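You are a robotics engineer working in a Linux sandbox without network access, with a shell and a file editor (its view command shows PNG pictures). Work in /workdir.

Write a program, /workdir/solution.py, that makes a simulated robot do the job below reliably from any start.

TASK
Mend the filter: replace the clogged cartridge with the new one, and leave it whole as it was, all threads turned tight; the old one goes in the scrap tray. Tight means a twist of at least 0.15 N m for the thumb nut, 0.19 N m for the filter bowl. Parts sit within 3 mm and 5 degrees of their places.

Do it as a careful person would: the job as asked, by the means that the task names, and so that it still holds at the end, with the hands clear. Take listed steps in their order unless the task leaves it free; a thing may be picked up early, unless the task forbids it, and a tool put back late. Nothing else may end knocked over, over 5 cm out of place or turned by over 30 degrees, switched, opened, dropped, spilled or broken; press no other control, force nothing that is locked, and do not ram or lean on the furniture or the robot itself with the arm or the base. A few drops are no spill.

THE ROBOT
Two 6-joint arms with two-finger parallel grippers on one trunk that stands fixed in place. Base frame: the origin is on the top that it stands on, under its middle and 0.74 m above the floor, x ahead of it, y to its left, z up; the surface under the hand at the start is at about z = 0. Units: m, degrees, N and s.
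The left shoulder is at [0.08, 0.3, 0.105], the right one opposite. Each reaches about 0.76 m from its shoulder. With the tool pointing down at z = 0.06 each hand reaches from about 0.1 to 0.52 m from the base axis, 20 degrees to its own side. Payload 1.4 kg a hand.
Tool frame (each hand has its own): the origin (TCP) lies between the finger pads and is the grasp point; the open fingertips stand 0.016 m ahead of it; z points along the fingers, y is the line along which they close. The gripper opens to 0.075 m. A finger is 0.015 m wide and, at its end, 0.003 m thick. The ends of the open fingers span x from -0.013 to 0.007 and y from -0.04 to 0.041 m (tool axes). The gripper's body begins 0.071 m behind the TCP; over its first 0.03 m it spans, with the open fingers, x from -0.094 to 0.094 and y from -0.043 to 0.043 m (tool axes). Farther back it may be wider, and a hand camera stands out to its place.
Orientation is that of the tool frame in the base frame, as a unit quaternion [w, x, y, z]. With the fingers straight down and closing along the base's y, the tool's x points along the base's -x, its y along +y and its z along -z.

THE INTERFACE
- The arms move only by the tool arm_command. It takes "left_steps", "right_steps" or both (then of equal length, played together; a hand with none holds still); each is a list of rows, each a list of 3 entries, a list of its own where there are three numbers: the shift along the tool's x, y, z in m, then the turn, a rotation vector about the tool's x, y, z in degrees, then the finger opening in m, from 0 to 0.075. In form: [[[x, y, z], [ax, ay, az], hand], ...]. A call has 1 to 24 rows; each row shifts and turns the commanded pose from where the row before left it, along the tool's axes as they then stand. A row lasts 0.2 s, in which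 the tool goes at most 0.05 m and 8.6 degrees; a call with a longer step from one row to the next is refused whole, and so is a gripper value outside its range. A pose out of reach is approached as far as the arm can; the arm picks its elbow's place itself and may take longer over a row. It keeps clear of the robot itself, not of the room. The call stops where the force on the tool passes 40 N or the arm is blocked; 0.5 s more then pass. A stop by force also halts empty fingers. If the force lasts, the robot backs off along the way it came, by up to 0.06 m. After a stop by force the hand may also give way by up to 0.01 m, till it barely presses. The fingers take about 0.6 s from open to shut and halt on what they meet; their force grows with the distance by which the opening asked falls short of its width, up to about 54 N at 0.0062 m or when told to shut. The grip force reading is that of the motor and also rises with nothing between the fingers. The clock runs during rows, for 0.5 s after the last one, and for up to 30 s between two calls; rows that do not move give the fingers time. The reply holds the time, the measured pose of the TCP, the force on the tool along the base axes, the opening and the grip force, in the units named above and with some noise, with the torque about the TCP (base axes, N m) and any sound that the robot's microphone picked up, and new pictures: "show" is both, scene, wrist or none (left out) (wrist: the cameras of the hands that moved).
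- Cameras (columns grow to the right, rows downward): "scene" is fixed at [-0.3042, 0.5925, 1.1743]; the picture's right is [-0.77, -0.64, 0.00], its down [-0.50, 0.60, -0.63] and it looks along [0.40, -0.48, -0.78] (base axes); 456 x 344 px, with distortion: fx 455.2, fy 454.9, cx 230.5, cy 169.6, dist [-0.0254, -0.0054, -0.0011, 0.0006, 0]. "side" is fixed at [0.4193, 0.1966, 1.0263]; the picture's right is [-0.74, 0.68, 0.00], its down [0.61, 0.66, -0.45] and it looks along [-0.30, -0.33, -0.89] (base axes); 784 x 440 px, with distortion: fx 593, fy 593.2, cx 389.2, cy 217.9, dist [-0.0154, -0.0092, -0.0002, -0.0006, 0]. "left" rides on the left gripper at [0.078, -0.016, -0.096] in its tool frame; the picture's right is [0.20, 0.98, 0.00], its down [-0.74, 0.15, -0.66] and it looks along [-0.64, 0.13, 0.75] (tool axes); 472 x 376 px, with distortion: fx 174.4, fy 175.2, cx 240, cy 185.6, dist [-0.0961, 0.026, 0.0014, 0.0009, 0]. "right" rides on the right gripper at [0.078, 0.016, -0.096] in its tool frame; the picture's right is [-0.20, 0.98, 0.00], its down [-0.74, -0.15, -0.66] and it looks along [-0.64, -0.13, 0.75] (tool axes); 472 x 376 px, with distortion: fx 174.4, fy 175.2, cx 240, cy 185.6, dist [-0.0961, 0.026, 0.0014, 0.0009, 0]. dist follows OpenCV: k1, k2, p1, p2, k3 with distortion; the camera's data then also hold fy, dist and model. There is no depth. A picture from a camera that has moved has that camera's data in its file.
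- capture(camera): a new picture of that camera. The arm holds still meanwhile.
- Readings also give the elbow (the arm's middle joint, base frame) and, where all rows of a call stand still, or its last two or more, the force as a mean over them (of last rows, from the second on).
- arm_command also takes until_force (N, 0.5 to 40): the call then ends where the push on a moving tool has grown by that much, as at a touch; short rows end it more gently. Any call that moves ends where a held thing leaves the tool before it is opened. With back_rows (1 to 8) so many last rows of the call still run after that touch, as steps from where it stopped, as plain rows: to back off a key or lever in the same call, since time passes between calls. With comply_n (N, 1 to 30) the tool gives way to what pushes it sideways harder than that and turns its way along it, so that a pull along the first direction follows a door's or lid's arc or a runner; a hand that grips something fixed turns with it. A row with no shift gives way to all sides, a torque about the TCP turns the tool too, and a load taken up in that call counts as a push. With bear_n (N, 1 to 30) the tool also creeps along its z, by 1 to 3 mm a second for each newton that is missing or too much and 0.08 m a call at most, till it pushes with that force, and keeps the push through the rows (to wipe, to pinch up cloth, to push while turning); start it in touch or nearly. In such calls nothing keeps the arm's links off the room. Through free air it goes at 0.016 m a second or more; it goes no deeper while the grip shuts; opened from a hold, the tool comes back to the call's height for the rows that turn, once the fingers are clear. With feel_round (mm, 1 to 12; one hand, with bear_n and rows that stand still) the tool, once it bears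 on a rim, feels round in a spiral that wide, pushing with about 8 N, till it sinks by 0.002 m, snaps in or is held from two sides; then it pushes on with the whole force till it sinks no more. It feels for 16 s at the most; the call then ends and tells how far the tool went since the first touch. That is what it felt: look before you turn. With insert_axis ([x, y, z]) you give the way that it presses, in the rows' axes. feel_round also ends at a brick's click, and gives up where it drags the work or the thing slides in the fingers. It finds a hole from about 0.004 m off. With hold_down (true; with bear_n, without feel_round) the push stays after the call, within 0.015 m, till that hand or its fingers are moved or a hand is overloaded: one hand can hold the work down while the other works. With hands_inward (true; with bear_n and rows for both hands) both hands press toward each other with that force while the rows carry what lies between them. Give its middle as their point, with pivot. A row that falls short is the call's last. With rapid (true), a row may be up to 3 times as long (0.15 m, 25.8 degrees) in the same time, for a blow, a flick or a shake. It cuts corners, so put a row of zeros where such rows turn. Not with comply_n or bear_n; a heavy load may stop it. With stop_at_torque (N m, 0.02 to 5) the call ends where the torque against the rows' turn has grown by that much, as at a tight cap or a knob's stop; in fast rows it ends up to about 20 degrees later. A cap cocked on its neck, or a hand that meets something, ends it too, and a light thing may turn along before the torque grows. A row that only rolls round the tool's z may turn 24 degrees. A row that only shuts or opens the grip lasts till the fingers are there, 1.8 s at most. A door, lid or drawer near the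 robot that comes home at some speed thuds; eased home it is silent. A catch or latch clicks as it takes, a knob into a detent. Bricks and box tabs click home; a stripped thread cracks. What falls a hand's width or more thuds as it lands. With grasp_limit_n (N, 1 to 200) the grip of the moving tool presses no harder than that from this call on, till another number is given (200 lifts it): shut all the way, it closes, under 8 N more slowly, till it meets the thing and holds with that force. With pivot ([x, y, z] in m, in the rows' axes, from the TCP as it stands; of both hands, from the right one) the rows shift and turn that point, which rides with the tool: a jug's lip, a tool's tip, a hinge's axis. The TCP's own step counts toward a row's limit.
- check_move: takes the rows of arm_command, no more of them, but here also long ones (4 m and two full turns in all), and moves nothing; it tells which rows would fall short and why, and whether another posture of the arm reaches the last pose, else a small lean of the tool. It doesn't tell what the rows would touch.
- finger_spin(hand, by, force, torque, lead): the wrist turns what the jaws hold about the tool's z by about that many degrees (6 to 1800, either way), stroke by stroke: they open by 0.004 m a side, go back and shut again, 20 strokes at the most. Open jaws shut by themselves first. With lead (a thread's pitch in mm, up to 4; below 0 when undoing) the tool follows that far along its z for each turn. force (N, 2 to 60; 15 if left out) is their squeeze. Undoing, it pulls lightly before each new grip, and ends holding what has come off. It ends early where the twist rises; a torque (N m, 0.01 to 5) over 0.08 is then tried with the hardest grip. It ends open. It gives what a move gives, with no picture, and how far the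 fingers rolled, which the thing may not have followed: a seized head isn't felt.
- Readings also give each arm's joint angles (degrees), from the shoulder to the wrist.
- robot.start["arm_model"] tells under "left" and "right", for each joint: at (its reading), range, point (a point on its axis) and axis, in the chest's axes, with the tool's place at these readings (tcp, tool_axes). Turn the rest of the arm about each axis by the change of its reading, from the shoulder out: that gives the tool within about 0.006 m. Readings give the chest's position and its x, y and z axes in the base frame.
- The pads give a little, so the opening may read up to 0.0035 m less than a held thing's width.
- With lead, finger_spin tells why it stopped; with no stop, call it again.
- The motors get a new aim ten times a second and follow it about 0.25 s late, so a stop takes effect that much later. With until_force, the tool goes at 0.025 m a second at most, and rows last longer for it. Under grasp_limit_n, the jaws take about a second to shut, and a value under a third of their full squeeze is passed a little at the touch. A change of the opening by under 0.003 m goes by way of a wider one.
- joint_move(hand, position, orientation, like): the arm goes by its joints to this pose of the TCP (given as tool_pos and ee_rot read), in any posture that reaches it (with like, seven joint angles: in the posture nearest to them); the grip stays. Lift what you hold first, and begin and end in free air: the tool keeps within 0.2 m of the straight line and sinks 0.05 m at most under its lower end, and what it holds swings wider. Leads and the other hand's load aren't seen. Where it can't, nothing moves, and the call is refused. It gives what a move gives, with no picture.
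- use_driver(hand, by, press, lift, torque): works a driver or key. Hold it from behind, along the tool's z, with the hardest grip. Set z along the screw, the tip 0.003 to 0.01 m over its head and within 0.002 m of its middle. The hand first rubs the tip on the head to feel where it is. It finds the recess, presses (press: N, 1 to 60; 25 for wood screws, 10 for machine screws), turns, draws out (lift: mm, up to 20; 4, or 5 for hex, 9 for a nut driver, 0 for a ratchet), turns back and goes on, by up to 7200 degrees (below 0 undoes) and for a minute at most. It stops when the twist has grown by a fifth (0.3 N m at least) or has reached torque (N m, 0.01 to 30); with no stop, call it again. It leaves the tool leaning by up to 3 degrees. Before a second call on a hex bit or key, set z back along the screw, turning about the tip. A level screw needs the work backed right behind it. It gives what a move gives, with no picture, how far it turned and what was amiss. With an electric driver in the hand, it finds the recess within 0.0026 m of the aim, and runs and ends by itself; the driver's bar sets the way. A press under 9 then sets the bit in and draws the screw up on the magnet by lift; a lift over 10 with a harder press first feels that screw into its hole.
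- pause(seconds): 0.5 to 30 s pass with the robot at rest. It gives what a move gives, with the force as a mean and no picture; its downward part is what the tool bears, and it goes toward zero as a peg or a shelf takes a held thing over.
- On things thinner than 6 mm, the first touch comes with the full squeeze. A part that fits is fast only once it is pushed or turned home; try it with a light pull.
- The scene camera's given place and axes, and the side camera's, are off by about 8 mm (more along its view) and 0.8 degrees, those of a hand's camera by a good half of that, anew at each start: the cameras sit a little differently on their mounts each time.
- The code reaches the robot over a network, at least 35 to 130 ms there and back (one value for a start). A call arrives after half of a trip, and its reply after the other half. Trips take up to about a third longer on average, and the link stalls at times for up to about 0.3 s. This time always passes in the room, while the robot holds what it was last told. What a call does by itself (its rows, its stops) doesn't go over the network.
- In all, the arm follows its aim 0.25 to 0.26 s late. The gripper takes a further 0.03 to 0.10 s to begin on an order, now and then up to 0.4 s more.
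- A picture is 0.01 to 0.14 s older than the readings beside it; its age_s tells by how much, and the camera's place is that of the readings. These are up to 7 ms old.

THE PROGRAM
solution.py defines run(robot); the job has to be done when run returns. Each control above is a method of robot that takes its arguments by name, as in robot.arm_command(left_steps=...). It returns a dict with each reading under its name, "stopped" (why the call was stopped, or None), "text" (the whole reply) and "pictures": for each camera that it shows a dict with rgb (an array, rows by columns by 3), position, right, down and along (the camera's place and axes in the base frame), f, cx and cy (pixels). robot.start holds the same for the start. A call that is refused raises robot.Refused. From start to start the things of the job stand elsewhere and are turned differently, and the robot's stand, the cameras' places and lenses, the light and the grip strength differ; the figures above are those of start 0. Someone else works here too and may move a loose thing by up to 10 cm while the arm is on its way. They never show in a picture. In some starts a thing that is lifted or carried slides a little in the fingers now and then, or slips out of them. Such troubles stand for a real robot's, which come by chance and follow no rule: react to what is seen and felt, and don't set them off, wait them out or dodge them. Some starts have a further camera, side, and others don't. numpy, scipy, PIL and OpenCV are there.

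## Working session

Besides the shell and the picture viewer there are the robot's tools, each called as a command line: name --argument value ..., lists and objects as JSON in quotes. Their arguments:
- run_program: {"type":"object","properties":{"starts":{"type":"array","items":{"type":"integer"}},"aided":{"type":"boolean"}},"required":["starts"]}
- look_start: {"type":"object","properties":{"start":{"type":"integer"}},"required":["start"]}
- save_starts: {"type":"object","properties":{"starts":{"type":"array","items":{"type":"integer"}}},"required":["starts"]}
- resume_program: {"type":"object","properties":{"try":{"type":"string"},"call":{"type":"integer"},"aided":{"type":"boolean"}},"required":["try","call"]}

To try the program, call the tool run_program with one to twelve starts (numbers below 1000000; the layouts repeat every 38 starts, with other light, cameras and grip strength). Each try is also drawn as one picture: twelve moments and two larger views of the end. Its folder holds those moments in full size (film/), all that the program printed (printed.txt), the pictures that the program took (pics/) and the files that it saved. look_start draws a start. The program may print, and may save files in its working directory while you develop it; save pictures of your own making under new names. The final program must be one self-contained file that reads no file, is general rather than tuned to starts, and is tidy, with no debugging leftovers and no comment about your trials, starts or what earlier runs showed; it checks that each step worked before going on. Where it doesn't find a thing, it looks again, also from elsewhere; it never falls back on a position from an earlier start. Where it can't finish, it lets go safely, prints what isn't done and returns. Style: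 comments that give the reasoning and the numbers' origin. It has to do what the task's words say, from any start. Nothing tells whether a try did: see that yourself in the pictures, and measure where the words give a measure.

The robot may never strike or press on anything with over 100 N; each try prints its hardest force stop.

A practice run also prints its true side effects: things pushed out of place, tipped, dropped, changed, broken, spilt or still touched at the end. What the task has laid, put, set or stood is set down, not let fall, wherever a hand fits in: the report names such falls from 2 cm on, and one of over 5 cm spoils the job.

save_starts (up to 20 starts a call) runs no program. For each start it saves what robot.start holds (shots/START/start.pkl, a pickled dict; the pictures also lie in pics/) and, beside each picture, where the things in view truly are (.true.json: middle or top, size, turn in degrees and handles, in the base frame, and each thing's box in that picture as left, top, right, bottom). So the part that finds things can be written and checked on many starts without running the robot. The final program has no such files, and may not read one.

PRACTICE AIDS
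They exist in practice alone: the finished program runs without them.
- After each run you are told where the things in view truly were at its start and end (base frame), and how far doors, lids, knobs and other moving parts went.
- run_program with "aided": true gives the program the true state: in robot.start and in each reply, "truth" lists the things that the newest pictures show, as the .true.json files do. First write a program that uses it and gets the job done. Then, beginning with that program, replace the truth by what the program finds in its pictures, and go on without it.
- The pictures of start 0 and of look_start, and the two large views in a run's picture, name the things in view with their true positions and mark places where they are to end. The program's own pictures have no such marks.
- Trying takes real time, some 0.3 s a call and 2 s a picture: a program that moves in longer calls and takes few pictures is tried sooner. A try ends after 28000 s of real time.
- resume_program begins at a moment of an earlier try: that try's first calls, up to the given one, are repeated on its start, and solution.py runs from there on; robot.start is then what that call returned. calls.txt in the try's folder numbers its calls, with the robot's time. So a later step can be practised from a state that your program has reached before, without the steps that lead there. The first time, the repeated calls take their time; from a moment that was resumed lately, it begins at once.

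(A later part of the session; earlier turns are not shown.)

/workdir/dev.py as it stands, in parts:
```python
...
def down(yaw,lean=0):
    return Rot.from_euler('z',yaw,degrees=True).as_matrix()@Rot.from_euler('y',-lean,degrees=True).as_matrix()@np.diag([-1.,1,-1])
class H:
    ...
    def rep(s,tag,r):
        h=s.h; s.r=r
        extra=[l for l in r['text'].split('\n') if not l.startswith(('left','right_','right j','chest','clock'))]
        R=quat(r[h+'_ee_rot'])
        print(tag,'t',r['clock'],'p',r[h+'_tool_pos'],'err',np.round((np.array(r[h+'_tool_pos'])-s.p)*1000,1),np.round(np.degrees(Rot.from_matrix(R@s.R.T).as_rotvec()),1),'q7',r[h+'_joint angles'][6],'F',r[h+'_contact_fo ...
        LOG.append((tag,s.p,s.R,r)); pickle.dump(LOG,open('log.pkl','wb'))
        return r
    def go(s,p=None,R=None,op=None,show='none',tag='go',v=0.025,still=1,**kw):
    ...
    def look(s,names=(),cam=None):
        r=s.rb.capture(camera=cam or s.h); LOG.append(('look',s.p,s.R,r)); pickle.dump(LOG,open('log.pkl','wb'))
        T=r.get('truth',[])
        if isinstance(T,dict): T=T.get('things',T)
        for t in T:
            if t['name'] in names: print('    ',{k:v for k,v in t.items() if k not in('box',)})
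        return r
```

View /workdir/view/w.png

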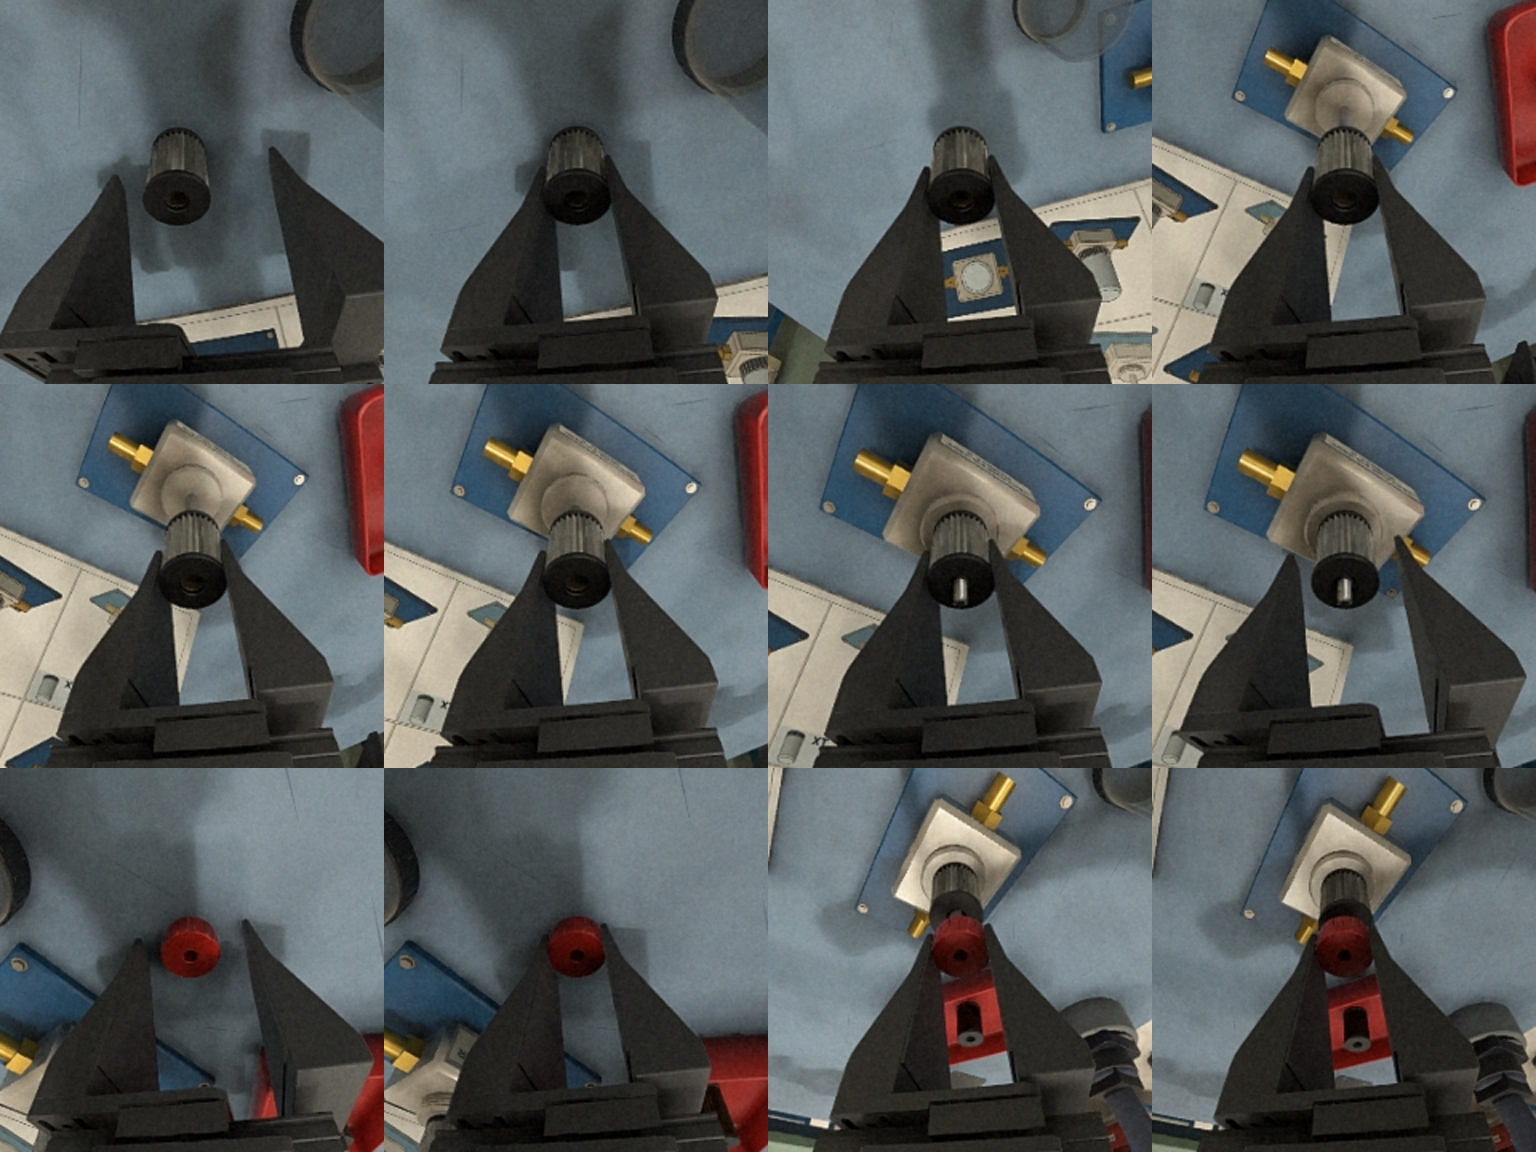

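```bash
cd /workdir && tail -2 runs/009_start0/calls.txt
cat >> dev.py <<'E'
def rows(s,rows_,tag='rows',**kw):
    r=s.rb.arm_command(**{s.h+'_steps':rows_},show='none',**kw)
    for t,w,o in rows_:
        s.p=s.p+s.R@t; s.R=s.R@Rot.from_rotvec(np.radians(w)).as_matrix(); s.op=o
    return s.rep(tag,r)
H.rows=rows
Z=[0,0,0]
def roll(deg,op,step=24,dz=0):
    n=int(np.ceil(abs(deg)/step)); return [[[0,0,dz/n],[0,0,deg/n],op]]*n
def wait(op,n=1): return [[Z,Z,op]]*n
E
cat > solution.py <<'E'
import sys; sys.path.insert(0,'/workdir')
from dev import *
def run(robot):
    r=robot.pause(seconds=0.5); robot.start.update(r)
    a=H(robot,'right'); a.op=0; N=['thumb nut']
    a.rows(wait(0,8),bear_n=3); a.look(N)
    a.rows(roll(90,0,12),bear_n=3); a.look(N)
    a.rows(roll(90,0,12),bear_n=3); a.look(N)
    a.rows([[[0,0,-0.002],Z,0]]*3); a.look(N)
    a.rows([[[0,0,0.002],Z,0]]*3); a.look(N)
    a.rows(wait(0.04)+roll(-180,0.04)); a.look(N)
    for i in range(16):
        r=a.rows(wait(0)+roll(180,0,20,0.0005),stop_at_torque=0.2); a.look(N)
        if r['stopped']: break
        a.rows(wait(0.04)+roll(-180,0.04))
    robot.start.update(robot.pause(seconds=1)); a.rep('pause',robot.start)
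E
```

```text
258 449.5 s arm_command
259 449.6 s capture
```

resume_program --try "009_start0" --call 259 --aided true

```text
start 0: the program ran to its end; ended at 566 s after 62 calls; force stops 0; side effects: none; picture: runs/010_start0/film.png
truly, at the start (base frame, m): cartridge middle [0.235, -0.317, 0.022], turned 94.0 degrees; thumb nut middle [0.27, -0.1, 0.103], turned -90.0 degrees; filter bowl middle [0.27, -0.1, 0.084], turned -90.0 degrees; clogged cartridge middle [0.27, -0.1, 0.074], turned -90.0 degrees; scrap top [0.159, 0.061, 0.004], turned -125.0 degrees; leaflet middle [0.499, -0.218, 0.133], turned -90.0 degrees; dust mask middle [0.65, 0.4, 0.032], turned -70.0 degrees; scrap tray middle [0.159, 0.061, 0.018], turned -125.0 degrees
truly, at the end (base frame, m): cartridge middle [0.269, -0.1, 0.074], turned 148.0 degrees; thumb nut middle [0.27, -0.1, 0.108], turned 26.0 degrees; filter bowl middle [0.197, -0.222, 0.042], turned -86.0 degrees; clogged cartridge middle [0.16, 0.053, 0.026], turned -62.0 degrees; scrap top [0.159, 0.061, 0.004], turned -125.0 degrees; scrap tray middle [0.159, 0.061, 0.018], turned -125.0 degrees; leaflet middle [0.499, -0.218, 0.133], turned -90.0 degrees; dust mask middle [0.65, 0.4, 0.032], turned -70.0 degrees
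 0.115]}
rows t 531.8 p [0.2751, -0.0949, 0.0983] err [  1.1  -0.4 -23.7] [-0.4  0.   0.2] q7 -82.0 F [3.0, 4.2, 2.2] T [-0.09, 0.05, -0.05] op 0.0395 0.0  
rows t 535.0 p [0.2702, -0.0939, 0.098] err [ -3.8   0.6 -23.5] [-0.2  0.8  0.6] q7 81.2 F [4.2, 4.1, 1.8] T [0.0, 0.11, 0.07] op 0.0285 26.4  
     {'name': 'thumb nut', 'centre': [0.27, -0.1, 0.108], 'size': [0.027, 0.027, 0.014], 'yaw': 27.0, 'tilt': 0, 'foot_top_z': [0.101, 0.115]}
rows t 537.8 p [0.275, -0.0956, 0.0976] err [  1.   -1.1 -23.9] [-0.6  0.5  0. ] q7 -81.9 F [1.1, 1.8, -0.2] T [-0.02, -0.08, -0.08] op 0.0395 0.1  
rows t 541.6 p [0.2697, -0.0938, 0.0966] err [ -4.3   0.7 -24.4] [-0.2  1.3  1. ] q7 80.8 F [-2.8, -3.1, -1.9] T [0.15, -0.13, 0.1] op 0.0285 26.2  
     {'name': 'thumb nut', 'centre': [0.27, -0.1, 0.108], 'size': [0.027, 0.027, 0.014], 'yaw': 26.0, 'tilt': 0, 'foot_top_z': [0.101, 0.115]}
rows t 544.4 p [0.2749, -0.0958, 0.0958] err [  0.9  -1.3 -25.2] [-0.5  0.3 -0.3] q7 -81.6 F [4.1, 5.0, 1.5] T [-0.09, 0.02, -0.03] op 0.0395 0.1  
rows t 547.9 p [0.2705, -0.0942, 0.0966] err [ -3.5   0.3 -23.9] [-0.2  1.   1.1] q7 80.6 F [-0.1, -0.3, 0.5] T [0.08, -0.13, 0.01] op 0.0285 31.7  
     {'name': 'thumb nut', 'centre': [0.27, -0.1, 0.108], 'size': [0.027, 0.027, 0.014], 'yaw': 26.0, 'tilt': 0, 'foot_top_z': [0.101, 0.115]}
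rows t 550.7 p [0.2753, -0.0953, 0.0949] err [  1.3  -0.8 -25.6] [-0.3  0.2  0. ] q7 -82.0 F [2.7, 4.7, 1.4] T [-0.12, 0.01, -0.08] op 0.0395 0.0  
rows t 554.5 p [0.2701, -0.0937, 0.0952] err [ -3.9   0.8 -24.8] [-0.3  1.1  1.2] q7 80.5 F [0.7, 2.8, 1.3] T [0.04, -0.14, 0.08] op 0.0285 25.4  
     {'name': 'thumb nut', 'centre': [0.27, -0.1, 0.108], 'size': [0.027, 0.027, 0.014], 'yaw': 26.0, 'tilt': 0, 'foot_top_z': [0.101, 0.115]}
rows t 557.3 p [0.274, -0.0953, 0.0951] err [  0.   -0.8 -24.9] [-0.7  0.4  0. ] q7 -81.7 F [-1.9, -3.9, -1.5] T [0.07, 0.05, -0.02] op 0.0395 0.0  
rows t 561.2 p [0.27, -0.0938, 0.0939] err [ -4.    0.7 -25.6] [-0.2  1.2  1. ] q7 80.8 F [-0.3, 0.7, 1.1] T [0.15, -0.33, -0.01] op 0.0285 31.2  
     {'name': 'thumb nut', 'centre': [0.27, -0.1, 0.108], 'size': [0.027, 0.027, 0.014], 'yaw': 26.0, 'tilt': 0, 'foot_top_z': [0.101, 0.115]}
rows t 564.0 p [0.275, -0.0963, 0.0935] err [  1.   -1.8 -26. ] [-0.5  0.5 -0.1] q7 -81.9 F [-3.4, -1.6, -1.8] T [-0.01, -0.08, -0.04] op 0.0403 0.0  
pause t 565.6 p [0.2743, -0.0958, 0.0938] err [  0.3  -1.3 -25.7] [-0.5  0.3  0. ] q7 -81.9 F [0.5, 0.8, 0.7] T [-0.05, 0.01, 0.0] op 0.0403 0.0
```

```bash
cd /workdir; cut -c1-420 runs/010_start0/printed.txt | sed "s/'size': [^]]*], //"
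```

```text
rows t 453.0 p [0.2731, -0.0942, 0.1212] err [-0.9  0.3 -6.3] [ 0.4 -0.  -0. ] q7 -81.6 F [1.1, 2.7, 6.5] T [-0.01, 0.06, -0.02] op 0.0255 32.6  
     {'name': 'thumb nut', 'centre': [0.27, -0.1, 0.109], 'yaw': 89.0, 'tilt': 0, 'foot_top_z': [0.102, 0.116]}
rows t 455.3 p [0.2717, -0.096, 0.1182] err [-2.3 -1.5 -9.3] [ 0.6 -0.9  0.6] q7 -0.4 F [-0.2, 0.5, 7.6] T [-0.25, -0.17, 0.08] op 0.0255 31.9  
     {'name': 'thumb nut', 'centre': [0.27, -0.1, 0.109], 'yaw': -1.0, 'tilt': 0, 'foot_top_z': [0.102, 0.116]}
rows t 457.6 p [0.2711, -0.0954, 0.1175] err [ -2.9  -0.9 -10. ] [0.5 0.3 1.2] q7 80.1 F [1.5, 0.1, 5.7] T [0.37, -0.31, 0.05] op 0.0255 31.8  
     {'name': 'thumb nut', 'centre': [0.27, -0.1, 0.108], 'yaw': -91.0, 'tilt': 0, 'foot_top_z': [0.101, 0.115]}
rows t 459.0 p [0.2709, -0.0954, 0.1176] err [ -3.1  -0.9 -15.9] [0.3 0.5 1.1] q7 80.2 F [-2.4, -1.3, -0.7] T [0.22, -0.24, 0.01] op 0.0255 32.0  
     {'name': 'thumb nut', 'centre': [0.27, -0.1, 0.108], 'yaw': -91.0, 'tilt': 0, 'foot_top_z': [0.101, 0.116]}
rows t 460.3 p [0.2712, -0.0955, 0.1173] err [ -2.8  -1.  -10.2] [0.3 0.5 1. ] q7 80.2 F [-2.2, -2.1, 5.3] T [0.14, -0.29, -0.03] op 0.0255 32.5  
     {'name': 'thumb nut', 'centre': [0.27, -0.1, 0.108], 'yaw': -91.0, 'tilt': 0, 'foot_top_z': [0.101, 0.115]}
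rows t 463.3 p [0.2742, -0.0949, 0.1074] err [  0.2  -0.4 -20.1] [-0.7  0.4  0. ] q7 -81.7 F [-2.2, -3.1, -1.3] T [0.06, -0.09, -0.09] op 0.0407 0.0  
     {'name': 'thumb nut', 'centre': [0.27, -0.1, 0.108], 'yaw': -91.0, 'tilt': 0, 'foot_top_z': [0.101, 0.115]}
rows t 466.8 p [0.2705, -0.0943, 0.1072] err [ -3.5   0.2 -19.8] [-0.3  1.   0.9] q7 80.8 F [4.0, 4.6, 2.1] T [0.12, -0.23, 0.1] op 0.0285 25.7  
     {'name': 'thumb nut', 'centre': [0.27, -0.1, 0.108], 'yaw': -119.0, 'tilt': 0, 'foot_top_z': [0.101, 0.115]}
rows t 469.5 p [0.2739, -0.095, 0.1073] err [ -0.1  -0.5 -19.7] [-0.6  0.4  0.1] q7 -81.8 F [-0.3, 1.1, 1.2] T [0.0, -0.09, -0.05] op 0.0403 0.1  
rows t 472.7 p [0.2708, -0.0943, 0.1063] err [ -3.2   0.2 -20.2] [-0.4  1.1  1.2] q7 80.5 F [0.4, 0.1, 0.7] T [0.27, -0.22, 0.1] op 0.0285 26.3  
     {'name': 'thumb nut', 'centre': [0.27, -0.1, 0.108], 'yaw': -149.0, 'tilt': 0, 'foot_top_z': [0.101, 0.115]}
rows t 475.5 p [0.2749, -0.0948, 0.1067] err [  0.9  -0.3 -19.8] [-0.4  0.3 -0.3] q7 -81.6 F [4.8, 4.8, 2.1] T [-0.04, 0.11, -0.06] op 0.0395 0.0  
rows t 478.7 p [0.2707, -0.0937, 0.1056] err [ -3.3   0.8 -20.4] [-0.2  1.   0.9] q7 80.9 F [3.1, 3.3, 2.0] T [0.03, 0.0, 0.07] op 0.0285 26.7  
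     {'name': 'thumb nut', 'centre': [0.27, -0.1, 0.108], 'yaw': -179.0, 'tilt': 0, 'foot_top_z': [0.101, 0.115]}
rows t 481.5 p [0.274, -0.0949, 0.1063] err [  0.   -0.4 -19.7] [-0.6  0.4 -0.1] q7 -81.5 F [1.6, 0.6, 0.3] T [0.07, 0.0, -0.1] op 0.0403 0.1  
rows t 484.8 p [0.2708, -0.0941, 0.1047] err [ -3.2   0.4 -20.8] [-0.4  0.8  1. ] q7 80.8 F [-2.5, 0.2, -1.4] T [0.15, -0.06, 0.11] op 0.0285 25.6  
     {'name': 'thumb nut', 'centre': [0.27, -0.1, 0.108], 'yaw': 153.0, 'tilt': 0, 'foot_top_z': [0.101, 0.115]}
rows t 487.7 p [0.2747, -0.0951, 0.1039] err [  0.7  -0.6 -21.6] [-0.6  0.3  0. ] q7 -81.7 F [-0.9, -2.7, -1.5] T [0.07, 0.02, -0.08] op 0.0403 0.0  
rows t 490.9 p [0.2703, -0.0941, 0.1042] err [ -3.7   0.4 -20.8] [-0.2  1.1  1.1] q7 80.5 F [-3.3, -2.4, -3.4] T [0.3, -0.19, 0.09] op 0.0285 26.4  
     {'name': 'thumb nut', 'centre': [0.27, -0.1, 0.108], 'yaw': 125.0, 'tilt': 0, 'foot_top_z': [0.101, 0.115]}
rows t 493.5 p [0.2744, -0.0947, 0.1034] err [  0.4  -0.2 -21.6] [-0.5  0.1 -0.1] q7 -81.5 F [4.3, 4.2, 2.5] T [-0.04, 0.09, -0.07] op 0.0407 0.0  
rows t 497.6 p [0.2705, -0.0942, 0.1029] err [ -3.5   0.3 -21.6] [-0.2  1.2  1.1] q7 80.5 F [0.0, 1.1, 1.3] T [0.12, -0.16, 0.03] op 0.0285 31.8  
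     {'name': 'thumb nut', 'centre': [0.27, -0.1, 0.108], 'yaw': 95.0, 'tilt': 0, 'foot_top_z': [0.101, 0.115]}
rows t 500.4 p [0.2745, -0.0944, 0.1026] err [  0.5   0.1 -21.9] [-0.5  0.5  0. ] q7 -81.8 F [4.0, 4.6, 1.5] T [-0.1, -0.01, -0.05] op 0.0403 0.1  
rows t 503.4 p [0.2699, -0.0939, 0.1019] err [ -4.1   0.6 -22.1] [-0.4  1.2  1.1] q7 80.8 F [-2.7, -1.9, -2.4] T [0.36, -0.25, 0.09] op 0.0285 26.5  
     {'name': 'thumb nut', 'centre': [0.27, -0.1, 0.108], 'yaw': 67.0, 'tilt': 0, 'foot_top_z': [0.101, 0.115]}
rows t 506.1 p [0.275, -0.0956, 0.1024] err [  1.   -1.1 -21.6] [-0.6  0.1 -0.1] q7 -81.7 F [1.9, 1.5, 1.5] T [-0.02, 0.07, -0.05] op 0.0407 0.0  
rows t 509.2 p [0.2703, -0.094, 0.1013] err [ -3.7   0.5 -22.2] [-0.2  1.3  1.2] q7 80.4 F [0.0, -0.2, -0.3] T [0.31, -0.22, 0.14] op 0.0285 26.6  
     {'name': 'thumb nut', 'centre': [0.27, -0.1, 0.108], 'yaw': 45.0, 'tilt': 0, 'foot_top_z': [0.101, 0.115]}
rows t 511.9 p [0.2762, -0.0955, 0.1006] err [  2.2  -1.  -22.9] [-0.6  0.3 -0.3] q7 -81.8 F [3.2, 4.3, 2.0] T [-0.09, -0.02, -0.04] op 0.0407 0.1  
rows t 515.5 p [0.2702, -0.0935, 0.1009] err [ -3.8   1.  -22.1] [-0.3  1.   1.1] q7 80.7 F [2.3, 2.9, 2.4] T [0.1, -0.06, 0.06] op 0.0281 31.5  
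     {'name': 'thumb nut', 'centre': [0.27, -0.1, 0.108], 'yaw': 32.0, 'tilt': 0, 'foot_top_z': [0.101, 0.115]}
rows t 518.1 p [0.2757, -0.0954, 0.0993] err [  1.7  -0.9 -23.7] [-0.4  0.3 -0.4] q7 -81.7 F [2.8, 4.2, 2.4] T [-0.09, 0.02, -0.04] op 0.0403 0.0  
rows t 522.6 p [0.2706, -0.0941, 0.0999] err [ -3.4   0.4 -22.6] [-0.3  1.4  0.9] q7 80.7 F [-0.3, 1.4, 1.2] T [0.03, -0.23, 0.0] op 0.0285 32.1  
     {'name': 'thumb nut', 'centre': [0.27, -0.1, 0.108], 'yaw': 28.0, 'tilt': 0, 'foot_top_z': [0.101, 0.115]}
rows t 525.4 p [0.2749, -0.0957, 0.1] err [  0.9  -1.2 -22.5] [-0.6  0.4 -0.1] q7 -81.8 F [-1.2, -1.9, -1.0] T [0.06, 0.01, -0.09] op 0.0407 0.0  
rows t 529.0 p [0.2701, -0.0938, 0.0992] err [ -3.9   0.7 -22.8] [-0.3  1.3  1. ] q7 80.8 F [-5.8, -1.2, -3.2] T [0.18, -0.26, 0.01] op 0.0285 30.4  
     {'name': 'thumb nut', 'centre': [0.27, -0.1, 0.108], 'yaw': 27.0, 'tilt': 0, 'foot_top_z': [0.101, 0.115]}
rows t 531.8 p [0.2751, -0.0949, 0.0983] err [  1.1  -0.4 -23.7] [-0.4  0.   0.2] q7 -82.0 F [3.0, 4.2, 2.2] T [-0.09, 0.05, -0.05] op 0.0395 0.0  
rows t 535.0 p [0.2702, -0.0939, 0.098] err [ -3.8   0.6 -23.5] [-0.2  0.8  0.6] q7 81.2 F [4.2, 4.1, 1.8] T [0.0, 0.11, 0.07] op 0.0285 26.4  
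     {'name': 'thumb nut', 'centre': [0.27, -0.1, 0.108], 'yaw': 27.0, 'tilt': 0, 'foot_top_z': [0.101, 0.115]}
rows t 537.8 p [0.275, -0.0956, 0.0976] err [  1.   -1.1 -23.9] [-0.6  0.5  0. ] q7 -81.9 F [1.1, 1.8, -0.2] T [-0.02, -0.08, -0.08] op 0.0395 0.1  
rows t 541.6 p [0.2697, -0.0938, 0.0966] err [ -4.3   0.7 -24.4] [-0.2  1.3  1. ] q7 80.8 F [-2.8, -3.1, -1.9] T [0.15, -0.13, 0.1] op 0.0285 26.2  
     {'name': 'thumb nut', 'centre': [0.27, -0.1, 0.108], 'yaw': 26.0, 'tilt': 0, 'foot_top_z': [0.101, 0.115]}
rows t 544.4 p [0.2749, -0.0958, 0.0958] err [  0.9  -1.3 -25.2] [-0.5  0.3 -0.3] q7 -81.6 F [4.1, 5.0, 1.5] T [-0.09, 0.02, -0.03] op 0.0395 0.1  
rows t 547.9 p [0.2705, -0.0942, 0.0966] err [ -3.5   0.3 -23.9] [-0.2  1.   1.1] q7 80.6 F [-0.1, -0.3, 0.5] T [0.08, -0.13, 0.01] op 0.0285 31.7  
     {'name': 'thumb nut', 'centre': [0.27, -0.1, 0.108], 'yaw': 26.0, 'tilt': 0, 'foot_top_z': [0.101, 0.115]}
rows t 550.7 p [0.2753, -0.0953, 0.0949] err [  1.3  -0.8 -25.6] [-0.3  0.2  0. ] q7 -82.0 F [2.7, 4.7, 1.4] T [-0.12, 0.01, -0.08] op 0.0395 0.0  
rows t 554.5 p [0.2701, -0.0937, 0.0952] err [ -3.9   0.8 -24.8] [-0.3  1.1  1.2] q7 80.5 F [0.7, 2.8, 1.3] T [0.04, -0.14, 0.08] op 0.0285 25.4  
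     {'name': 'thumb nut', 'centre': [0.27, -0.1, 0.108], 'yaw': 26.0, 'tilt': 0, 'foot_top_z': [0.101, 0.115]}
rows t 557.3 p [0.274, -0.0953, 0.0951] err [  0.   -0.8 -24.9] [-0.7  0.4  0. ] q7 -81.7 F [-1.9, -3.9, -1.5] T [0.07, 0.05, -0.02] op 0.0395 0.0  
rows t 561.2 p [0.27, -0.0938, 0.0939] err [ -4.    0.7 -25.6] [-0.2  1.2  1. ] q7 80.8 F [-0.3, 0.7, 1.1] T [0.15, -0.33, -0.01] op 0.0285 31.2  
     {'name': 'thumb nut', 'centre': [0.27, -0.1, 0.108], 'yaw': 26.0, 'tilt': 0, 'foot_top_z': [0.101, 0.115]}
rows t 564.0 p [0.275, -0.0963, 0.0935] err [  1.   -1.8 -26. ] [-0.5  0.5 -0.1] q7 -81.9 F [-3.4, -1.6, -1.8] T [-0.01, -0.08, -0.04] op 0.0403 0.0  
pause t 565.6 p [0.2743, -0.0958, 0.0938] err [  0.3  -1.3 -25.7] [-0.5  0.3  0. ] q7 -81.9 F [0.5, 0.8, 0.7] T [-0.05, 0.01, 0.0] op 0.0403 0.0  
```

```bash
cd /workdir && sed -i "s/if k not in('box',)/if k not in('box','size','name')/" dev.py && cat > solution.py <<'E'
import sys; sys.path.insert(0,'/workdir')
from dev import *
def run(robot):
    r=robot.pause(seconds=0.5); robot.start.update(r)
    a=H(robot,'right'); a.op=0; N=['thumb nut']
    a.rows([[[0,0,0.003],Z,0]]*4+wait(0)); a.look(N)
    a.rows(roll(180,0,12)); a.look(N)
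    a.rows([[[0,0,-0.003],Z,0]]*2+wait(0.04)+roll(-180,0.04))
    for i in range(10):
        dz=a.r['right_tool_pos'][2]-(0.1205-0.0005*i)
        a.rows([[[0,0,dz],Z,0.04]]+wait(0)+roll(180,0,23,0.0005)+wait(0.04)+roll(-180,0.04))
    a.look(N)
    for i in range(6):
        dz=a.r['right_tool_pos'][2]-0.115
        a.rows([[[0,0,dz],Z,0.04]]+wait(0)); big=0
        for k in range(12):
            r=a.rows(roll(15,0)); big=max(big,r['right_ft_torque'][2])
            if big>0.15: a.look(N)
        a.rows(wait(0.04)+roll(-180,0.04)); a.look(N)
        if big>0.3: break
E
```

```text
(no output)
```

resume_program --try "009_start0" --call 259 --aided true

```text
start 0: the program ran to its end; ended at 559 s after 80 calls; force stops 0; side effects: none; picture: runs/011_start0/film.png
truly, at the start (base frame, m): cartridge middle [0.235, -0.317, 0.022], turned 94.0 degrees; thumb nut middle [0.27, -0.1, 0.103], turned -90.0 degrees; filter bowl middle [0.27, -0.1, 0.084], turned -90.0 degrees; clogged cartridge middle [0.27, -0.1, 0.074], turned -90.0 degrees; scrap top [0.159, 0.061, 0.004], turned -125.0 degrees; leaflet middle [0.499, -0.218, 0.133], turned -90.0 degrees; dust mask middle [0.65, 0.4, 0.032], turned -70.0 degrees; scrap tray middle [0.159, 0.061, 0.018], turned -125.0 degrees
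truly, at the end (base frame, m): cartridge middle [0.269, -0.101, 0.074], turned 40.0 degrees; thumb nut middle [0.27, -0.1, 0.103], turned 55.0 degrees; filter bowl middle [0.197, -0.222, 0.042], turned -86.0 degrees; clogged cartridge middle [0.16, 0.053, 0.026], turned -62.0 degrees; scrap top [0.159, 0.061, 0.004], turned -125.0 degrees; scrap tray middle [0.159, 0.061, 0.018], turned -125.0 degrees; leaflet middle [0.499, -0.218, 0.133], turned -90.0 degrees; dust mask middle [0.65, 0.4, 0.032], turned -70.0 degrees
1.0 F [-5.5, -4.9, -1.0] T [0.11, -0.32, 0.22] op 0.0258 26.6  
     {'centre': [0.27, -0.1, 0.103], 'yaw': 75.0, 'tilt': 0, 'foot_top_z': [0.096, 0.11]}
rows t 547.8 p [0.2714, -0.0978, 0.1143] err [-2.5 -3.2 -6.6] [-1.1  0.4  2.8] q7 -28.7 F [-4.9, -5.2, 0.5] T [0.0, -0.22, 0.3] op 0.0258 26.8  
     {'centre': [0.27, -0.1, 0.103], 'yaw': 64.0, 'tilt': 0, 'foot_top_z': [0.096, 0.11]}
rows t 548.8 p [0.2717, -0.0965, 0.114] err [-2.2 -1.9 -6.9] [-1.1  0.4  2.7] q7 -15.2 F [-5.0, -3.6, 0.3] T [0.03, -0.18, 0.27] op 0.0262 28.5  
     {'centre': [0.27, -0.1, 0.103], 'yaw': 56.0, 'tilt': 0, 'foot_top_z': [0.096, 0.11]}
rows t 549.7 p [0.2741, -0.094, 0.1137] err [ 0.2  0.6 -7.2] [-0.4 -0.1  1.4] q7 -1.1 F [3.1, 3.4, 1.4] T [-0.11, -0.11, 0.16] op 0.0255 26.1  
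     {'centre': [0.27, -0.1, 0.103], 'yaw': 56.0, 'tilt': 0, 'foot_top_z': [0.096, 0.11]}
rows t 551.2 p [0.2725, -0.096, 0.1136] err [-1.4 -1.4 -7.3] [-1.1  0.4  3.3] q7 10.4 F [-0.6, 0.1, 0.6] T [-0.02, -0.1, 0.35] op 0.0258 31.1  
     {'centre': [0.27, -0.1, 0.103], 'yaw': 56.0, 'tilt': 0, 'foot_top_z': [0.096, 0.11]}
rows t 552.1 p [0.2754, -0.0951, 0.1137] err [ 1.5 -0.5 -7.2] [-0.8  0.3  1.7] q7 24.7 F [-1.6, -1.7, -0.9] T [0.26, 0.0, 0.04] op 0.0255 29.1  
     {'centre': [0.27, -0.1, 0.103], 'yaw': 56.0, 'tilt': 0, 'foot_top_z': [0.096, 0.11]}
rows t 553.1 p [0.2735, -0.0964, 0.1135] err [-0.4 -1.8 -7.4] [-0.9  0.1  3.1] q7 36.7 F [3.7, 3.1, 0.8] T [0.11, 0.04, 0.46] op 0.0258 31.7  
     {'centre': [0.27, -0.1, 0.103], 'yaw': 56.0, 'tilt': 0, 'foot_top_z': [0.096, 0.11]}
rows t 554.1 p [0.2712, -0.0961, 0.1131] err [-2.7 -1.5 -7.8] [-0.7  1.3  2.5] q7 50.8 F [1.3, 0.6, -0.4] T [0.2, -0.06, 0.23] op 0.0258 30.3  
     {'centre': [0.27, -0.1, 0.103], 'yaw': 55.0, 'tilt': 0, 'foot_top_z': [0.096, 0.11]}
rows t 555.0 p [0.2735, -0.0976, 0.1136] err [-0.4 -3.  -7.3] [-0.9  0.4  3.4] q7 63.8 F [1.6, 0.5, 0.6] T [0.47, -0.27, 0.45] op 0.0258 32.3  
     {'centre': [0.27, -0.1, 0.103], 'yaw': 55.0, 'tilt': 0, 'foot_top_z': [0.096, 0.11]}
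rows t 556.5 p [0.2715, -0.0961, 0.1136] err [-2.4 -1.5 -7.3] [-0.6  0.9  2.5] q7 79.2 F [0.2, -0.1, -0.9] T [0.13, -0.12, 0.2] op 0.0258 29.4  
     {'centre': [0.27, -0.1, 0.103], 'yaw': 55.0, 'tilt': 0, 'foot_top_z': [0.096, 0.11]}
rows t 559.3 p [0.2749, -0.0954, 0.1151] err [ 1.  -0.8 -5.8] [-0.6  0.1 -0.1] q7 -81.7 F [3.8, 4.0, 2.0] T [-0.03, -0.01, -0.06] op 0.0399 0.0  
     {'centre': [0.27, -0.1, 0.103], 'yaw': 55.0, 'tilt': 0, 'foot_top_z': [0.096, 0.11]}
```

```bash
cd /workdir; cut -c1-320 runs/011_start0/printed.txt | sed "s/'size': [^]]*], //"
```

```text
rows t 452.4 p [0.2736, -0.0946, 0.1211] err [-0.3 -0.   5.5] [ 0.3  0.  -0. ] q7 -81.7 F [2.4, 4.4, 6.7] T [-0.12, 0.08, -0.06] op 0.0255 32.3  
     {'centre': [0.27, -0.1, 0.109], 'yaw': 89.0, 'tilt': 0, 'foot_top_z': [0.102, 0.116]}
rows t 456.1 p [0.2716, -0.0962, 0.1174] err [-2.3 -1.6  1.8] [-0.1  0.6  1.2] q7 80.1 F [-3.8, -1.5, 0.6] T [0.36, -0.28, 0.06] op 0.0255 32.7  
     {'centre': [0.27, -0.1, 0.108], 'yaw': -91.0, 'tilt': 0, 'foot_top_z': [0.101, 0.116]}
rows t 459.2 p [0.2734, -0.0954, 0.1181] err [-0.5 -0.8 -3.5] [-0.8  0.5  0. ] q7 -81.6 F [0.3, -0.1, -1.2] T [0.06, 0.0, -0.05] op 0.0395 0.2  
rows t 464.5 p [0.2742, -0.0953, 0.1202] err [ 0.3 -0.7 -3.3] [-0.7  0.4  0. ] q7 -81.7 F [2.9, 2.5, 2.0] T [-0.04, 0.0, -0.07] op 0.0395 0.0  
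rows t 469.7 p [0.2734, -0.0955, 0.1192] err [-0.5 -0.9 -3.6] [-0.6  0.5 -0.1] q7 -81.6 F [-1.7, -3.0, -2.8] T [0.0, -0.07, -0.06] op 0.0407 0.0  
rows t 475.0 p [0.2748, -0.0949, 0.1194] err [ 0.9 -0.3 -3.2] [-0.5  0.2 -0.1] q7 -81.7 F [4.1, 3.4, 2.0] T [-0.01, 0.11, -0.11] op 0.0403 0.2  
rows t 480.2 p [0.2747, -0.0953, 0.1178] err [ 0.8 -0.7 -3.9] [-0.6  0.4 -0.1] q7 -81.8 F [1.1, -0.2, 0.1] T [0.1, 0.04, -0.07] op 0.0395 0.1  
rows t 485.4 p [0.2754, -0.096, 0.118] err [ 1.5 -1.4 -3.9] [-0.5  0.3  0. ] q7 -82.1 F [-2.7, -2.1, -0.9] T [-0.01, -0.06, -0.05] op 0.0399 0.0  
rows t 490.7 p [0.2749, -0.0951, 0.1168] err [ 1.  -0.5 -4.6] [-0.4  0.2  0. ] q7 -81.8 F [3.8, 3.6, 2.3] T [-0.05, 0.01, -0.03] op 0.0403 0.0  
rows t 496.0 p [0.2748, -0.0957, 0.1169] err [ 0.9 -1.1 -4.7] [-0.6  0.4  0. ] q7 -81.9 F [-0.4, 0.7, -1.8] T [0.0, -0.03, -0.08] op 0.0403 0.1  
rows t 501.0 p [0.2745, -0.0948, 0.1159] err [ 0.6 -0.2 -5.3] [-0.6  0.1  0. ] q7 -81.7 F [3.1, 2.7, 0.7] T [0.0, 0.08, -0.09] op 0.0395 0.1  
rows t 506.3 p [0.2739, -0.0954, 0.1164] err [ 0.  -0.8 -4.9] [-0.5  0.2  0. ] q7 -81.7 F [2.8, 2.9, 1.5] T [0.02, 0.03, -0.05] op 0.0403 0.1  
rows t 511.5 p [0.275, -0.0951, 0.114] err [ 1.1 -0.5 -6.4] [-0.3  0.4 -0.1] q7 -81.8 F [3.4, 5.2, 1.6] T [-0.08, 0.0, -0.12] op 0.0395 0.1  
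     {'centre': [0.27, -0.1, 0.104], 'yaw': 6.0, 'tilt': 0, 'foot_top_z': [0.097, 0.111]}
rows t 513.2 p [0.274, -0.0953, 0.1139] err [ 0.1 -0.7 -7.5] [-0.5  0.5  0. ] q7 -81.8 F [-1.1, -2.1, 0.6] T [0.06, -0.1, 0.04] op 0.0281 26.0  
rows t 514.2 p [0.2732, -0.0949, 0.1138] err [-0.7 -0.3 -7.6] [-0.6  0.3  0.6] q7 -67.8 F [-0.5, -1.5, 1.4] T [-0.03, 0.07, 0.09] op 0.0281 26.2  
rows t 515.0 p [0.2731, -0.0965, 0.1136] err [-0.8 -1.9 -7.8] [-0.6  0.6  0.5] q7 -53.9 F [-2.5, -2.7, 0.0] T [0.09, -0.02, 0.09] op 0.0281 26.2  
rows t 515.9 p [0.2726, -0.097, 0.1132] err [-1.3 -2.4 -8.2] [-0.8  0.7  0.5] q7 -40.3 F [-1.1, -3.5, -0.6] T [0.07, 0.01, 0.08] op 0.0281 26.0  
rows t 516.8 p [0.2721, -0.097, 0.1129] err [-1.8 -2.4 -8.5] [-1.   1.1  0.5] q7 -26.9 F [-5.1, -6.6, 0.4] T [0.08, -0.04, 0.07] op 0.0281 26.4  
rows t 517.6 p [0.2715, -0.0963, 0.1124] err [-2.4 -1.7 -9. ] [-1.   0.6  0.6] q7 -13.6 F [-3.8, -4.3, -0.4] T [0.09, 0.04, 0.08] op 0.0281 26.1  
rows t 518.5 p [0.2718, -0.0967, 0.1125] err [-2.1 -2.1 -8.9] [-0.8  0.9  0.6] q7 -0.6 F [1.6, 3.0, -0.1] T [0.04, 0.03, 0.11] op 0.0281 26.0  
rows t 519.3 p [0.2714, -0.0966, 0.1129] err [-2.5 -2.  -8.5] [-1.1  1.1  0.7] q7 12.5 F [2.2, 2.6, -0.3] T [-0.04, 0.01, 0.03] op 0.0281 25.7  
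rows t 520.6 p [0.2713, -0.0965, 0.113] err [-2.6 -1.9 -8.4] [-1.2  1.   1.1] q7 25.2 F [1.7, 3.0, -0.4] T [-0.18, 0.12, 0.1] op 0.0258 30.2  
rows t 521.4 p [0.27, -0.0961, 0.1128] err [-3.9 -1.5 -8.6] [-1.   1.3  1.5] q7 38.4 F [-2.6, -5.8, 0.8] T [0.47, 0.06, 0.12] op 0.0258 30.0  
rows t 522.2 p [0.271, -0.0963, 0.113] err [-2.9 -1.7 -8.4] [-0.8  1.4  1.6] q7 51.6 F [-0.5, -0.2, -0.5] T [0.55, -0.13, 0.12] op 0.0258 30.9  
rows t 523.1 p [0.2708, -0.0961, 0.1133] err [-3.1 -1.5 -8.1] [-0.7  1.5  1.6] q7 65.5 F [0.0, 0.0, 0.2] T [0.54, -0.29, 0.13] op 0.0258 30.6  
rows t 523.9 p [0.2706, -0.0957, 0.1133] err [-3.3 -1.1 -8.1] [-0.5  1.1  1.5] q7 80.1 F [1.3, 0.4, 0.5] T [0.5, -0.33, 0.09] op 0.0258 30.7  
rows t 526.5 p [0.2748, -0.096, 0.1155] err [ 0.9 -1.4 -5.9] [-0.5  0.5  0. ] q7 -81.9 F [-0.9, -1.5, -1.3] T [0.01, -0.07, -0.03] op 0.0399 0.1  
     {'centre': [0.27, -0.1, 0.104], 'yaw': -69.0, 'tilt': 0, 'foot_top_z': [0.097, 0.111]}
rows t 528.5 p [0.2743, -0.0954, 0.1151] err [ 0.4 -0.8 -5.8] [-0.5  0.1 -0.1] q7 -81.6 F [0.4, -0.4, 0.9] T [0.29, -0.25, 0.02] op 0.0262 26.4  
rows t 529.3 p [0.274, -0.0962, 0.1146] err [ 0.1 -1.6 -6.3] [-0.6 -0.2  0.6] q7 -67.7 F [0.6, -1.8, 0.6] T [0.3, -0.18, 0.11] op 0.0262 26.4  
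rows t 530.1 p [0.2734, -0.0987, 0.1142] err [-0.5 -4.1 -6.7] [-1.   0.3  0.3] q7 -53.8 F [-4.2, -4.9, -0.1] T [0.21, -0.38, 0.07] op 0.0262 26.0  
rows t 531.0 p [0.2722, -0.0997, 0.1139] err [-1.7 -5.1 -7. ] [-1.5  0.3  0.7] q7 -40.2 F [-4.6, -6.1, -4.8] T [0.1, -0.34, 0.08] op 0.0262 25.8  
rows t 532.3 p [0.2712, -0.0994, 0.1135] err [-2.7 -4.8 -7.4] [-1.6  0.3  0.6] q7 -26.6 F [-3.4, -3.3, 0.5] T [0.02, -0.29, 0.07] op 0.0262 31.8  
rows t 533.1 p [0.2702, -0.0997, 0.1133] err [-3.7 -5.1 -7.6] [-1.8  0.7  1.1] q7 -13.9 F [-4.6, -4.9, 0.1] T [0.04, -0.08, 0.02] op 0.0258 31.3  
rows t 534.0 p [0.2688, -0.0991, 0.113] err [-5.1 -4.5 -7.9] [-1.7  1.3  1.1] q7 -0.8 F [-6.3, -3.8, -0.7] T [-0.22, -0.36, 0.16] op 0.0258 29.4  
     {'centre': [0.27, -0.1, 0.103], 'yaw': -153.0, 'tilt': 0, 'foot_top_z': [0.096, 0.11]}
rows t 534.9 p [0.2681, -0.0987, 0.1129] err [-5.8 -4.1 -8. ] [-1.9  1.6  1.2] q7 12.3 F [-5.5, -4.8, 0.0] T [0.13, -0.07, 0.1] op 0.0255 27.8  
     {'centre': [0.27, -0.1, 0.103], 'yaw': -168.0, 'tilt': 0, 'foot_top_z': [0.096, 0.11]}
rows t 536.0 p [0.2678, -0.0977, 0.1126] err [-6.1 -3.1 -8.3] [-1.5  1.9  1.2] q7 25.3 F [-1.8, -2.6, 0.9] T [0.44, 0.04, 0.12] op 0.0255 28.5  
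     {'centre': [0.27, -0.1, 0.103], 'yaw': 178.0, 'tilt': 0, 'foot_top_z': [0.096, 0.11]}
rows t 537.0 p [0.2676, -0.0964, 0.1129] err [-6.3 -1.8 -8. ] [-0.9  2.2  1. ] q7 38.5 F [2.4, 2.8, 1.2] T [0.14, -0.07, 0.09] op 0.0255 28.4  
     {'centre': [0.27, -0.1, 0.103], 'yaw': 163.0, 'tilt': 0, 'foot_top_z': [0.096, 0.11]}
rows t 537.9 p [0.2672, -0.0957, 0.1124] err [-6.7 -1.1 -8.5] [-0.6  2.2  1.6] q7 51.8 F [-5.3, -4.2, 0.3] T [0.61, -0.07, 0.13] op 0.0255 28.1  
     {'centre': [0.27, -0.1, 0.103], 'yaw': 148.0, 'tilt': 0, 'foot_top_z': [0.096, 0.11]}
rows t 538.9 p [0.2683, -0.0945, 0.1127] err [-5.6  0.1 -8.2] [-0.1  1.8  1.6] q7 65.5 F [2.5, 1.9, 0.3] T [0.52, -0.06, 0.17] op 0.0255 28.7  
     {'centre': [0.27, -0.1, 0.103], 'yaw': 134.0, 'tilt': 0, 'foot_top_z': [0.096, 0.11]}
rows t 539.8 p [0.2685, -0.0935, 0.1132] err [-5.4  1.1 -7.7] [-0.2  1.7  2. ] q7 79.9 F [2.3, 2.5, -0.2] T [0.52, -0.31, 0.17] op 0.0258 29.3  
     {'centre': [0.27, -0.1, 0.103], 'yaw': 119.0, 'tilt': 0, 'foot_top_z': [0.096, 0.11]}
rows t 542.5 p [0.2738, -0.0954, 0.115] err [-0.1 -0.8 -5.9] [-0.6  0.3 -0.1] q7 -81.5 F [2.4, 2.8, 1.2] T [0.02, 0.01, -0.06] op 0.0395 0.0  
     {'centre': [0.27, -0.1, 0.103], 'yaw': 119.0, 'tilt': 0, 'foot_top_z': [0.096, 0.11]}
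rows t 544.3 p [0.2747, -0.0959, 0.1153] err [ 0.8 -1.3 -5.6] [-0.3  0.1 -0.1] q7 -81.7 F [0.9, 2.2, 2.9] T [0.33, -0.22, -0.02] op 0.0258 26.5  
rows t 545.1 p [0.2733, -0.0972, 0.115] err [-0.6 -2.6 -5.9] [-0.6  0.1  0.6] q7 -68.0 F [-4.8, -7.0, 0.6] T [0.27, -0.28, 0.13] op 0.0258 26.5  
rows t 545.9 p [0.2728, -0.0975, 0.115] err [-1.1 -2.9 -5.9] [-1.3 -0.   1.1] q7 -54.1 F [-3.6, -6.9, 0.4] T [0.19, -0.22, 0.18] op 0.0258 26.8  
     {'centre': [0.27, -0.1, 0.103], 'yaw': 90.0, 'tilt': 0, 'foot_top_z': [0.096, 0.11]}
rows t 546.9 p [0.2722, -0.0984, 0.1145] err [-1.7 -3.8 -6.4] [-1.2  0.3  1.5] q7 -41.0 F [-5.5, -4.9, -1.0] T [0.11, -0.32, 0.22] op 0.0258 26.6  
     {'centre': [0.27, -0.1, 0.103], 'yaw': 75.0, 'tilt': 0, 'foot_top_z': [0.096, 0.11]}
rows t 547.8 p [0.2714, -0.0978, 0.1143] err [-2.5 -3.2 -6.6] [-1.1  0.4  2.8] q7 -28.7 F [-4.9, -5.2, 0.5] T [0.0, -0.22, 0.3] op 0.0258 26.8  
     {'centre': [0.27, -0.1, 0.103], 'yaw': 64.0, 'tilt': 0, 'foot_top_z': [0.096, 0.11]}
rows t 548.8 p [0.2717, -0.0965, 0.114] err [-2.2 -1.9 -6.9] [-1.1  0.4  2.7] q7 -15.2 F [-5.0, -3.6, 0.3] T [0.03, -0.18, 0.27] op 0.0262 28.5  
     {'centre': [0.27, -0.1, 0.103], 'yaw': 56.0, 'tilt': 0, 'foot_top_z': [0.096, 0.11]}
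rows t 549.7 p [0.2741, -0.094, 0.1137] err [ 0.2  0.6 -7.2] [-0.4 -0.1  1.4] q7 -1.1 F [3.1, 3.4, 1.4] T [-0.11, -0.11, 0.16] op 0.0255 26.1  
     {'centre': [0.27, -0.1, 0.103], 'yaw': 56.0, 'tilt': 0, 'foot_top_z': [0.096, 0.11]}
rows t 551.2 p [0.2725, -0.096, 0.1136] err [-1.4 -1.4 -7.3] [-1.1  0.4  3.3] q7 10.4 F [-0.6, 0.1, 0.6] T [-0.02, -0.1, 0.35] op 0.0258 31.1  
     {'centre': [0.27, -0.1, 0.103], 'yaw': 56.0, 'tilt': 0, 'foot_top_z': [0.096, 0.11]}
rows t 552.1 p [0.2754, -0.0951, 0.1137] err [ 1.5 -0.5 -7.2] [-0.8  0.3  1.7] q7 24.7 F [-1.6, -1.7, -0.9] T [0.26, 0.0, 0.04] op 0.0255 29.1  
     {'centre': [0.27, -0.1, 0.103], 'yaw': 56.0, 'tilt': 0, 'foot_top_z': [0.096, 0.11]}
rows t 553.1 p [0.2735, -0.0964, 0.1135] err [-0.4 -1.8 -7.4] [-0.9  0.1  3.1] q7 36.7 F [3.7, 3.1, 0.8] T [0.11, 0.04, 0.46] op 0.0258 31.7  
     {'centre': [0.27, -0.1, 0.103], 'yaw': 56.0, 'tilt': 0, 'foot_top_z': [0.096, 0.11]}
rows t 554.1 p [0.2712, -0.0961, 0.1131] err [-2.7 -1.5 -7.8] [-0.7  1.3  2.5] q7 50.8 F [1.3, 0.6, -0.4] T [0.2, -0.06, 0.23] op 0.0258 30.3  
     {'centre': [0.27, -0.1, 0.103], 'yaw': 55.0, 'tilt': 0, 'foot_top_z': [0.096, 0.11]}
rows t 555.0 p [0.2735, -0.0976, 0.1136] err [-0.4 -3.  -7.3] [-0.9  0.4  3.4] q7 63.8 F [1.6, 0.5, 0.6] T [0.47, -0.27, 0.45] op 0.0258 32.3  
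     {'centre': [0.27, -0.1, 0.103], 'yaw': 55.0, 'tilt': 0, 'foot_top_z': [0.096, 0.11]}
rows t 556.5 p [0.2715, -0.0961, 0.1136] err [-2.4 -1.5 -7.3] [-0.6  0.9  2.5] q7 79.2 F [0.2, -0.1, -0.9] T [0.13, -0.12, 0.2] op 0.0258 29.4  
     {'centre': [0.27, -0.1, 0.103], 'yaw': 55.0, 'tilt': 0, 'foot_top_z': [0.096, 0.11]}
rows t 559.3 p [0.2749, -0.0954, 0.1151] err [ 1.  -0.8 -5.8] [-0.6  0.1 -0.1] q7 -81.7 F [3.8, 4.0, 2.0] T [-0.03, -0.01, -0.06] op 0.0399 0.0  
     {'centre': [0.27, -0.1, 0.103], 'yaw': 55.0, 'tilt': 0, 'foot_top_z': [0.096, 0.11]}
```

```bash
cd /workdir && tail -1 runs/011_start0/calls.txt; cat >> dev.py <<'E'
def servo(s,p,R=None,tol=0.0005,n=5):
    p=np.array(p,float); R=s.R if R is None else R
    for i in range(n):
        e=p-s.r[s.h+'_tool_pos']
        if abs(e).max()<tol: break
        s.go(p=s.p+e,still=0,tag='servo')
H.servo=servo
def tr(r,n):
    return [t for t in r['truth'] if t['name']==n][0]
E
cat > solution.py <<'E'
import sys; sys.path.insert(0,'/workdir')
from dev import *
def run(robot):
    r=robot.pause(seconds=0.5); robot.start.update(r)
    a=H(robot,'right'); a.op=0.04; N=['filter bowl']
    a.go(p=a.p+[0,0,0.04]); a.go(R=down(44),op=0.075)
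    a.go(p=[0.197,-0.215,0.15],R=down(30)); a.look(N)
    a.go(p=[0.197,-0.215,0.10]); a.look(N)
    a.go(p=[0.197,-0.215,0.07]); a.servo([0.197,-0.215,0.068]); a.look(N)
    a.go(op=0,still=2,grasp_limit_n=20); a.look(N)
    a.go(p=[0.197,-0.215,0.185],R=down(30,8)); a.look(N)
    r=robot.check_move(right_steps=[[list(a.R.T@([0.272,-0.096,0.19]-a.p)),Z,0]]); print(r['text'])
    a.go(p=[0.272,-0.096,0.19],R=down(44,8)); a.look(N)
    a.go(p=[0.272,-0.096,0.16],R=down(44,0)); a.look(N)
    a.go(p=[0.272,-0.096,0.135],R=down(134,0)); r=a.look(N)
    for i in range(2):
        d=np.array([0.272,-0.1])-tr(r,N[0])['centre'][:2]
        a.servo(np.array(a.r['right_tool_pos'])+[d[0],d[1],-0.003]); r=a.look(N)
E
```

```text
339 559.4 s capture
```

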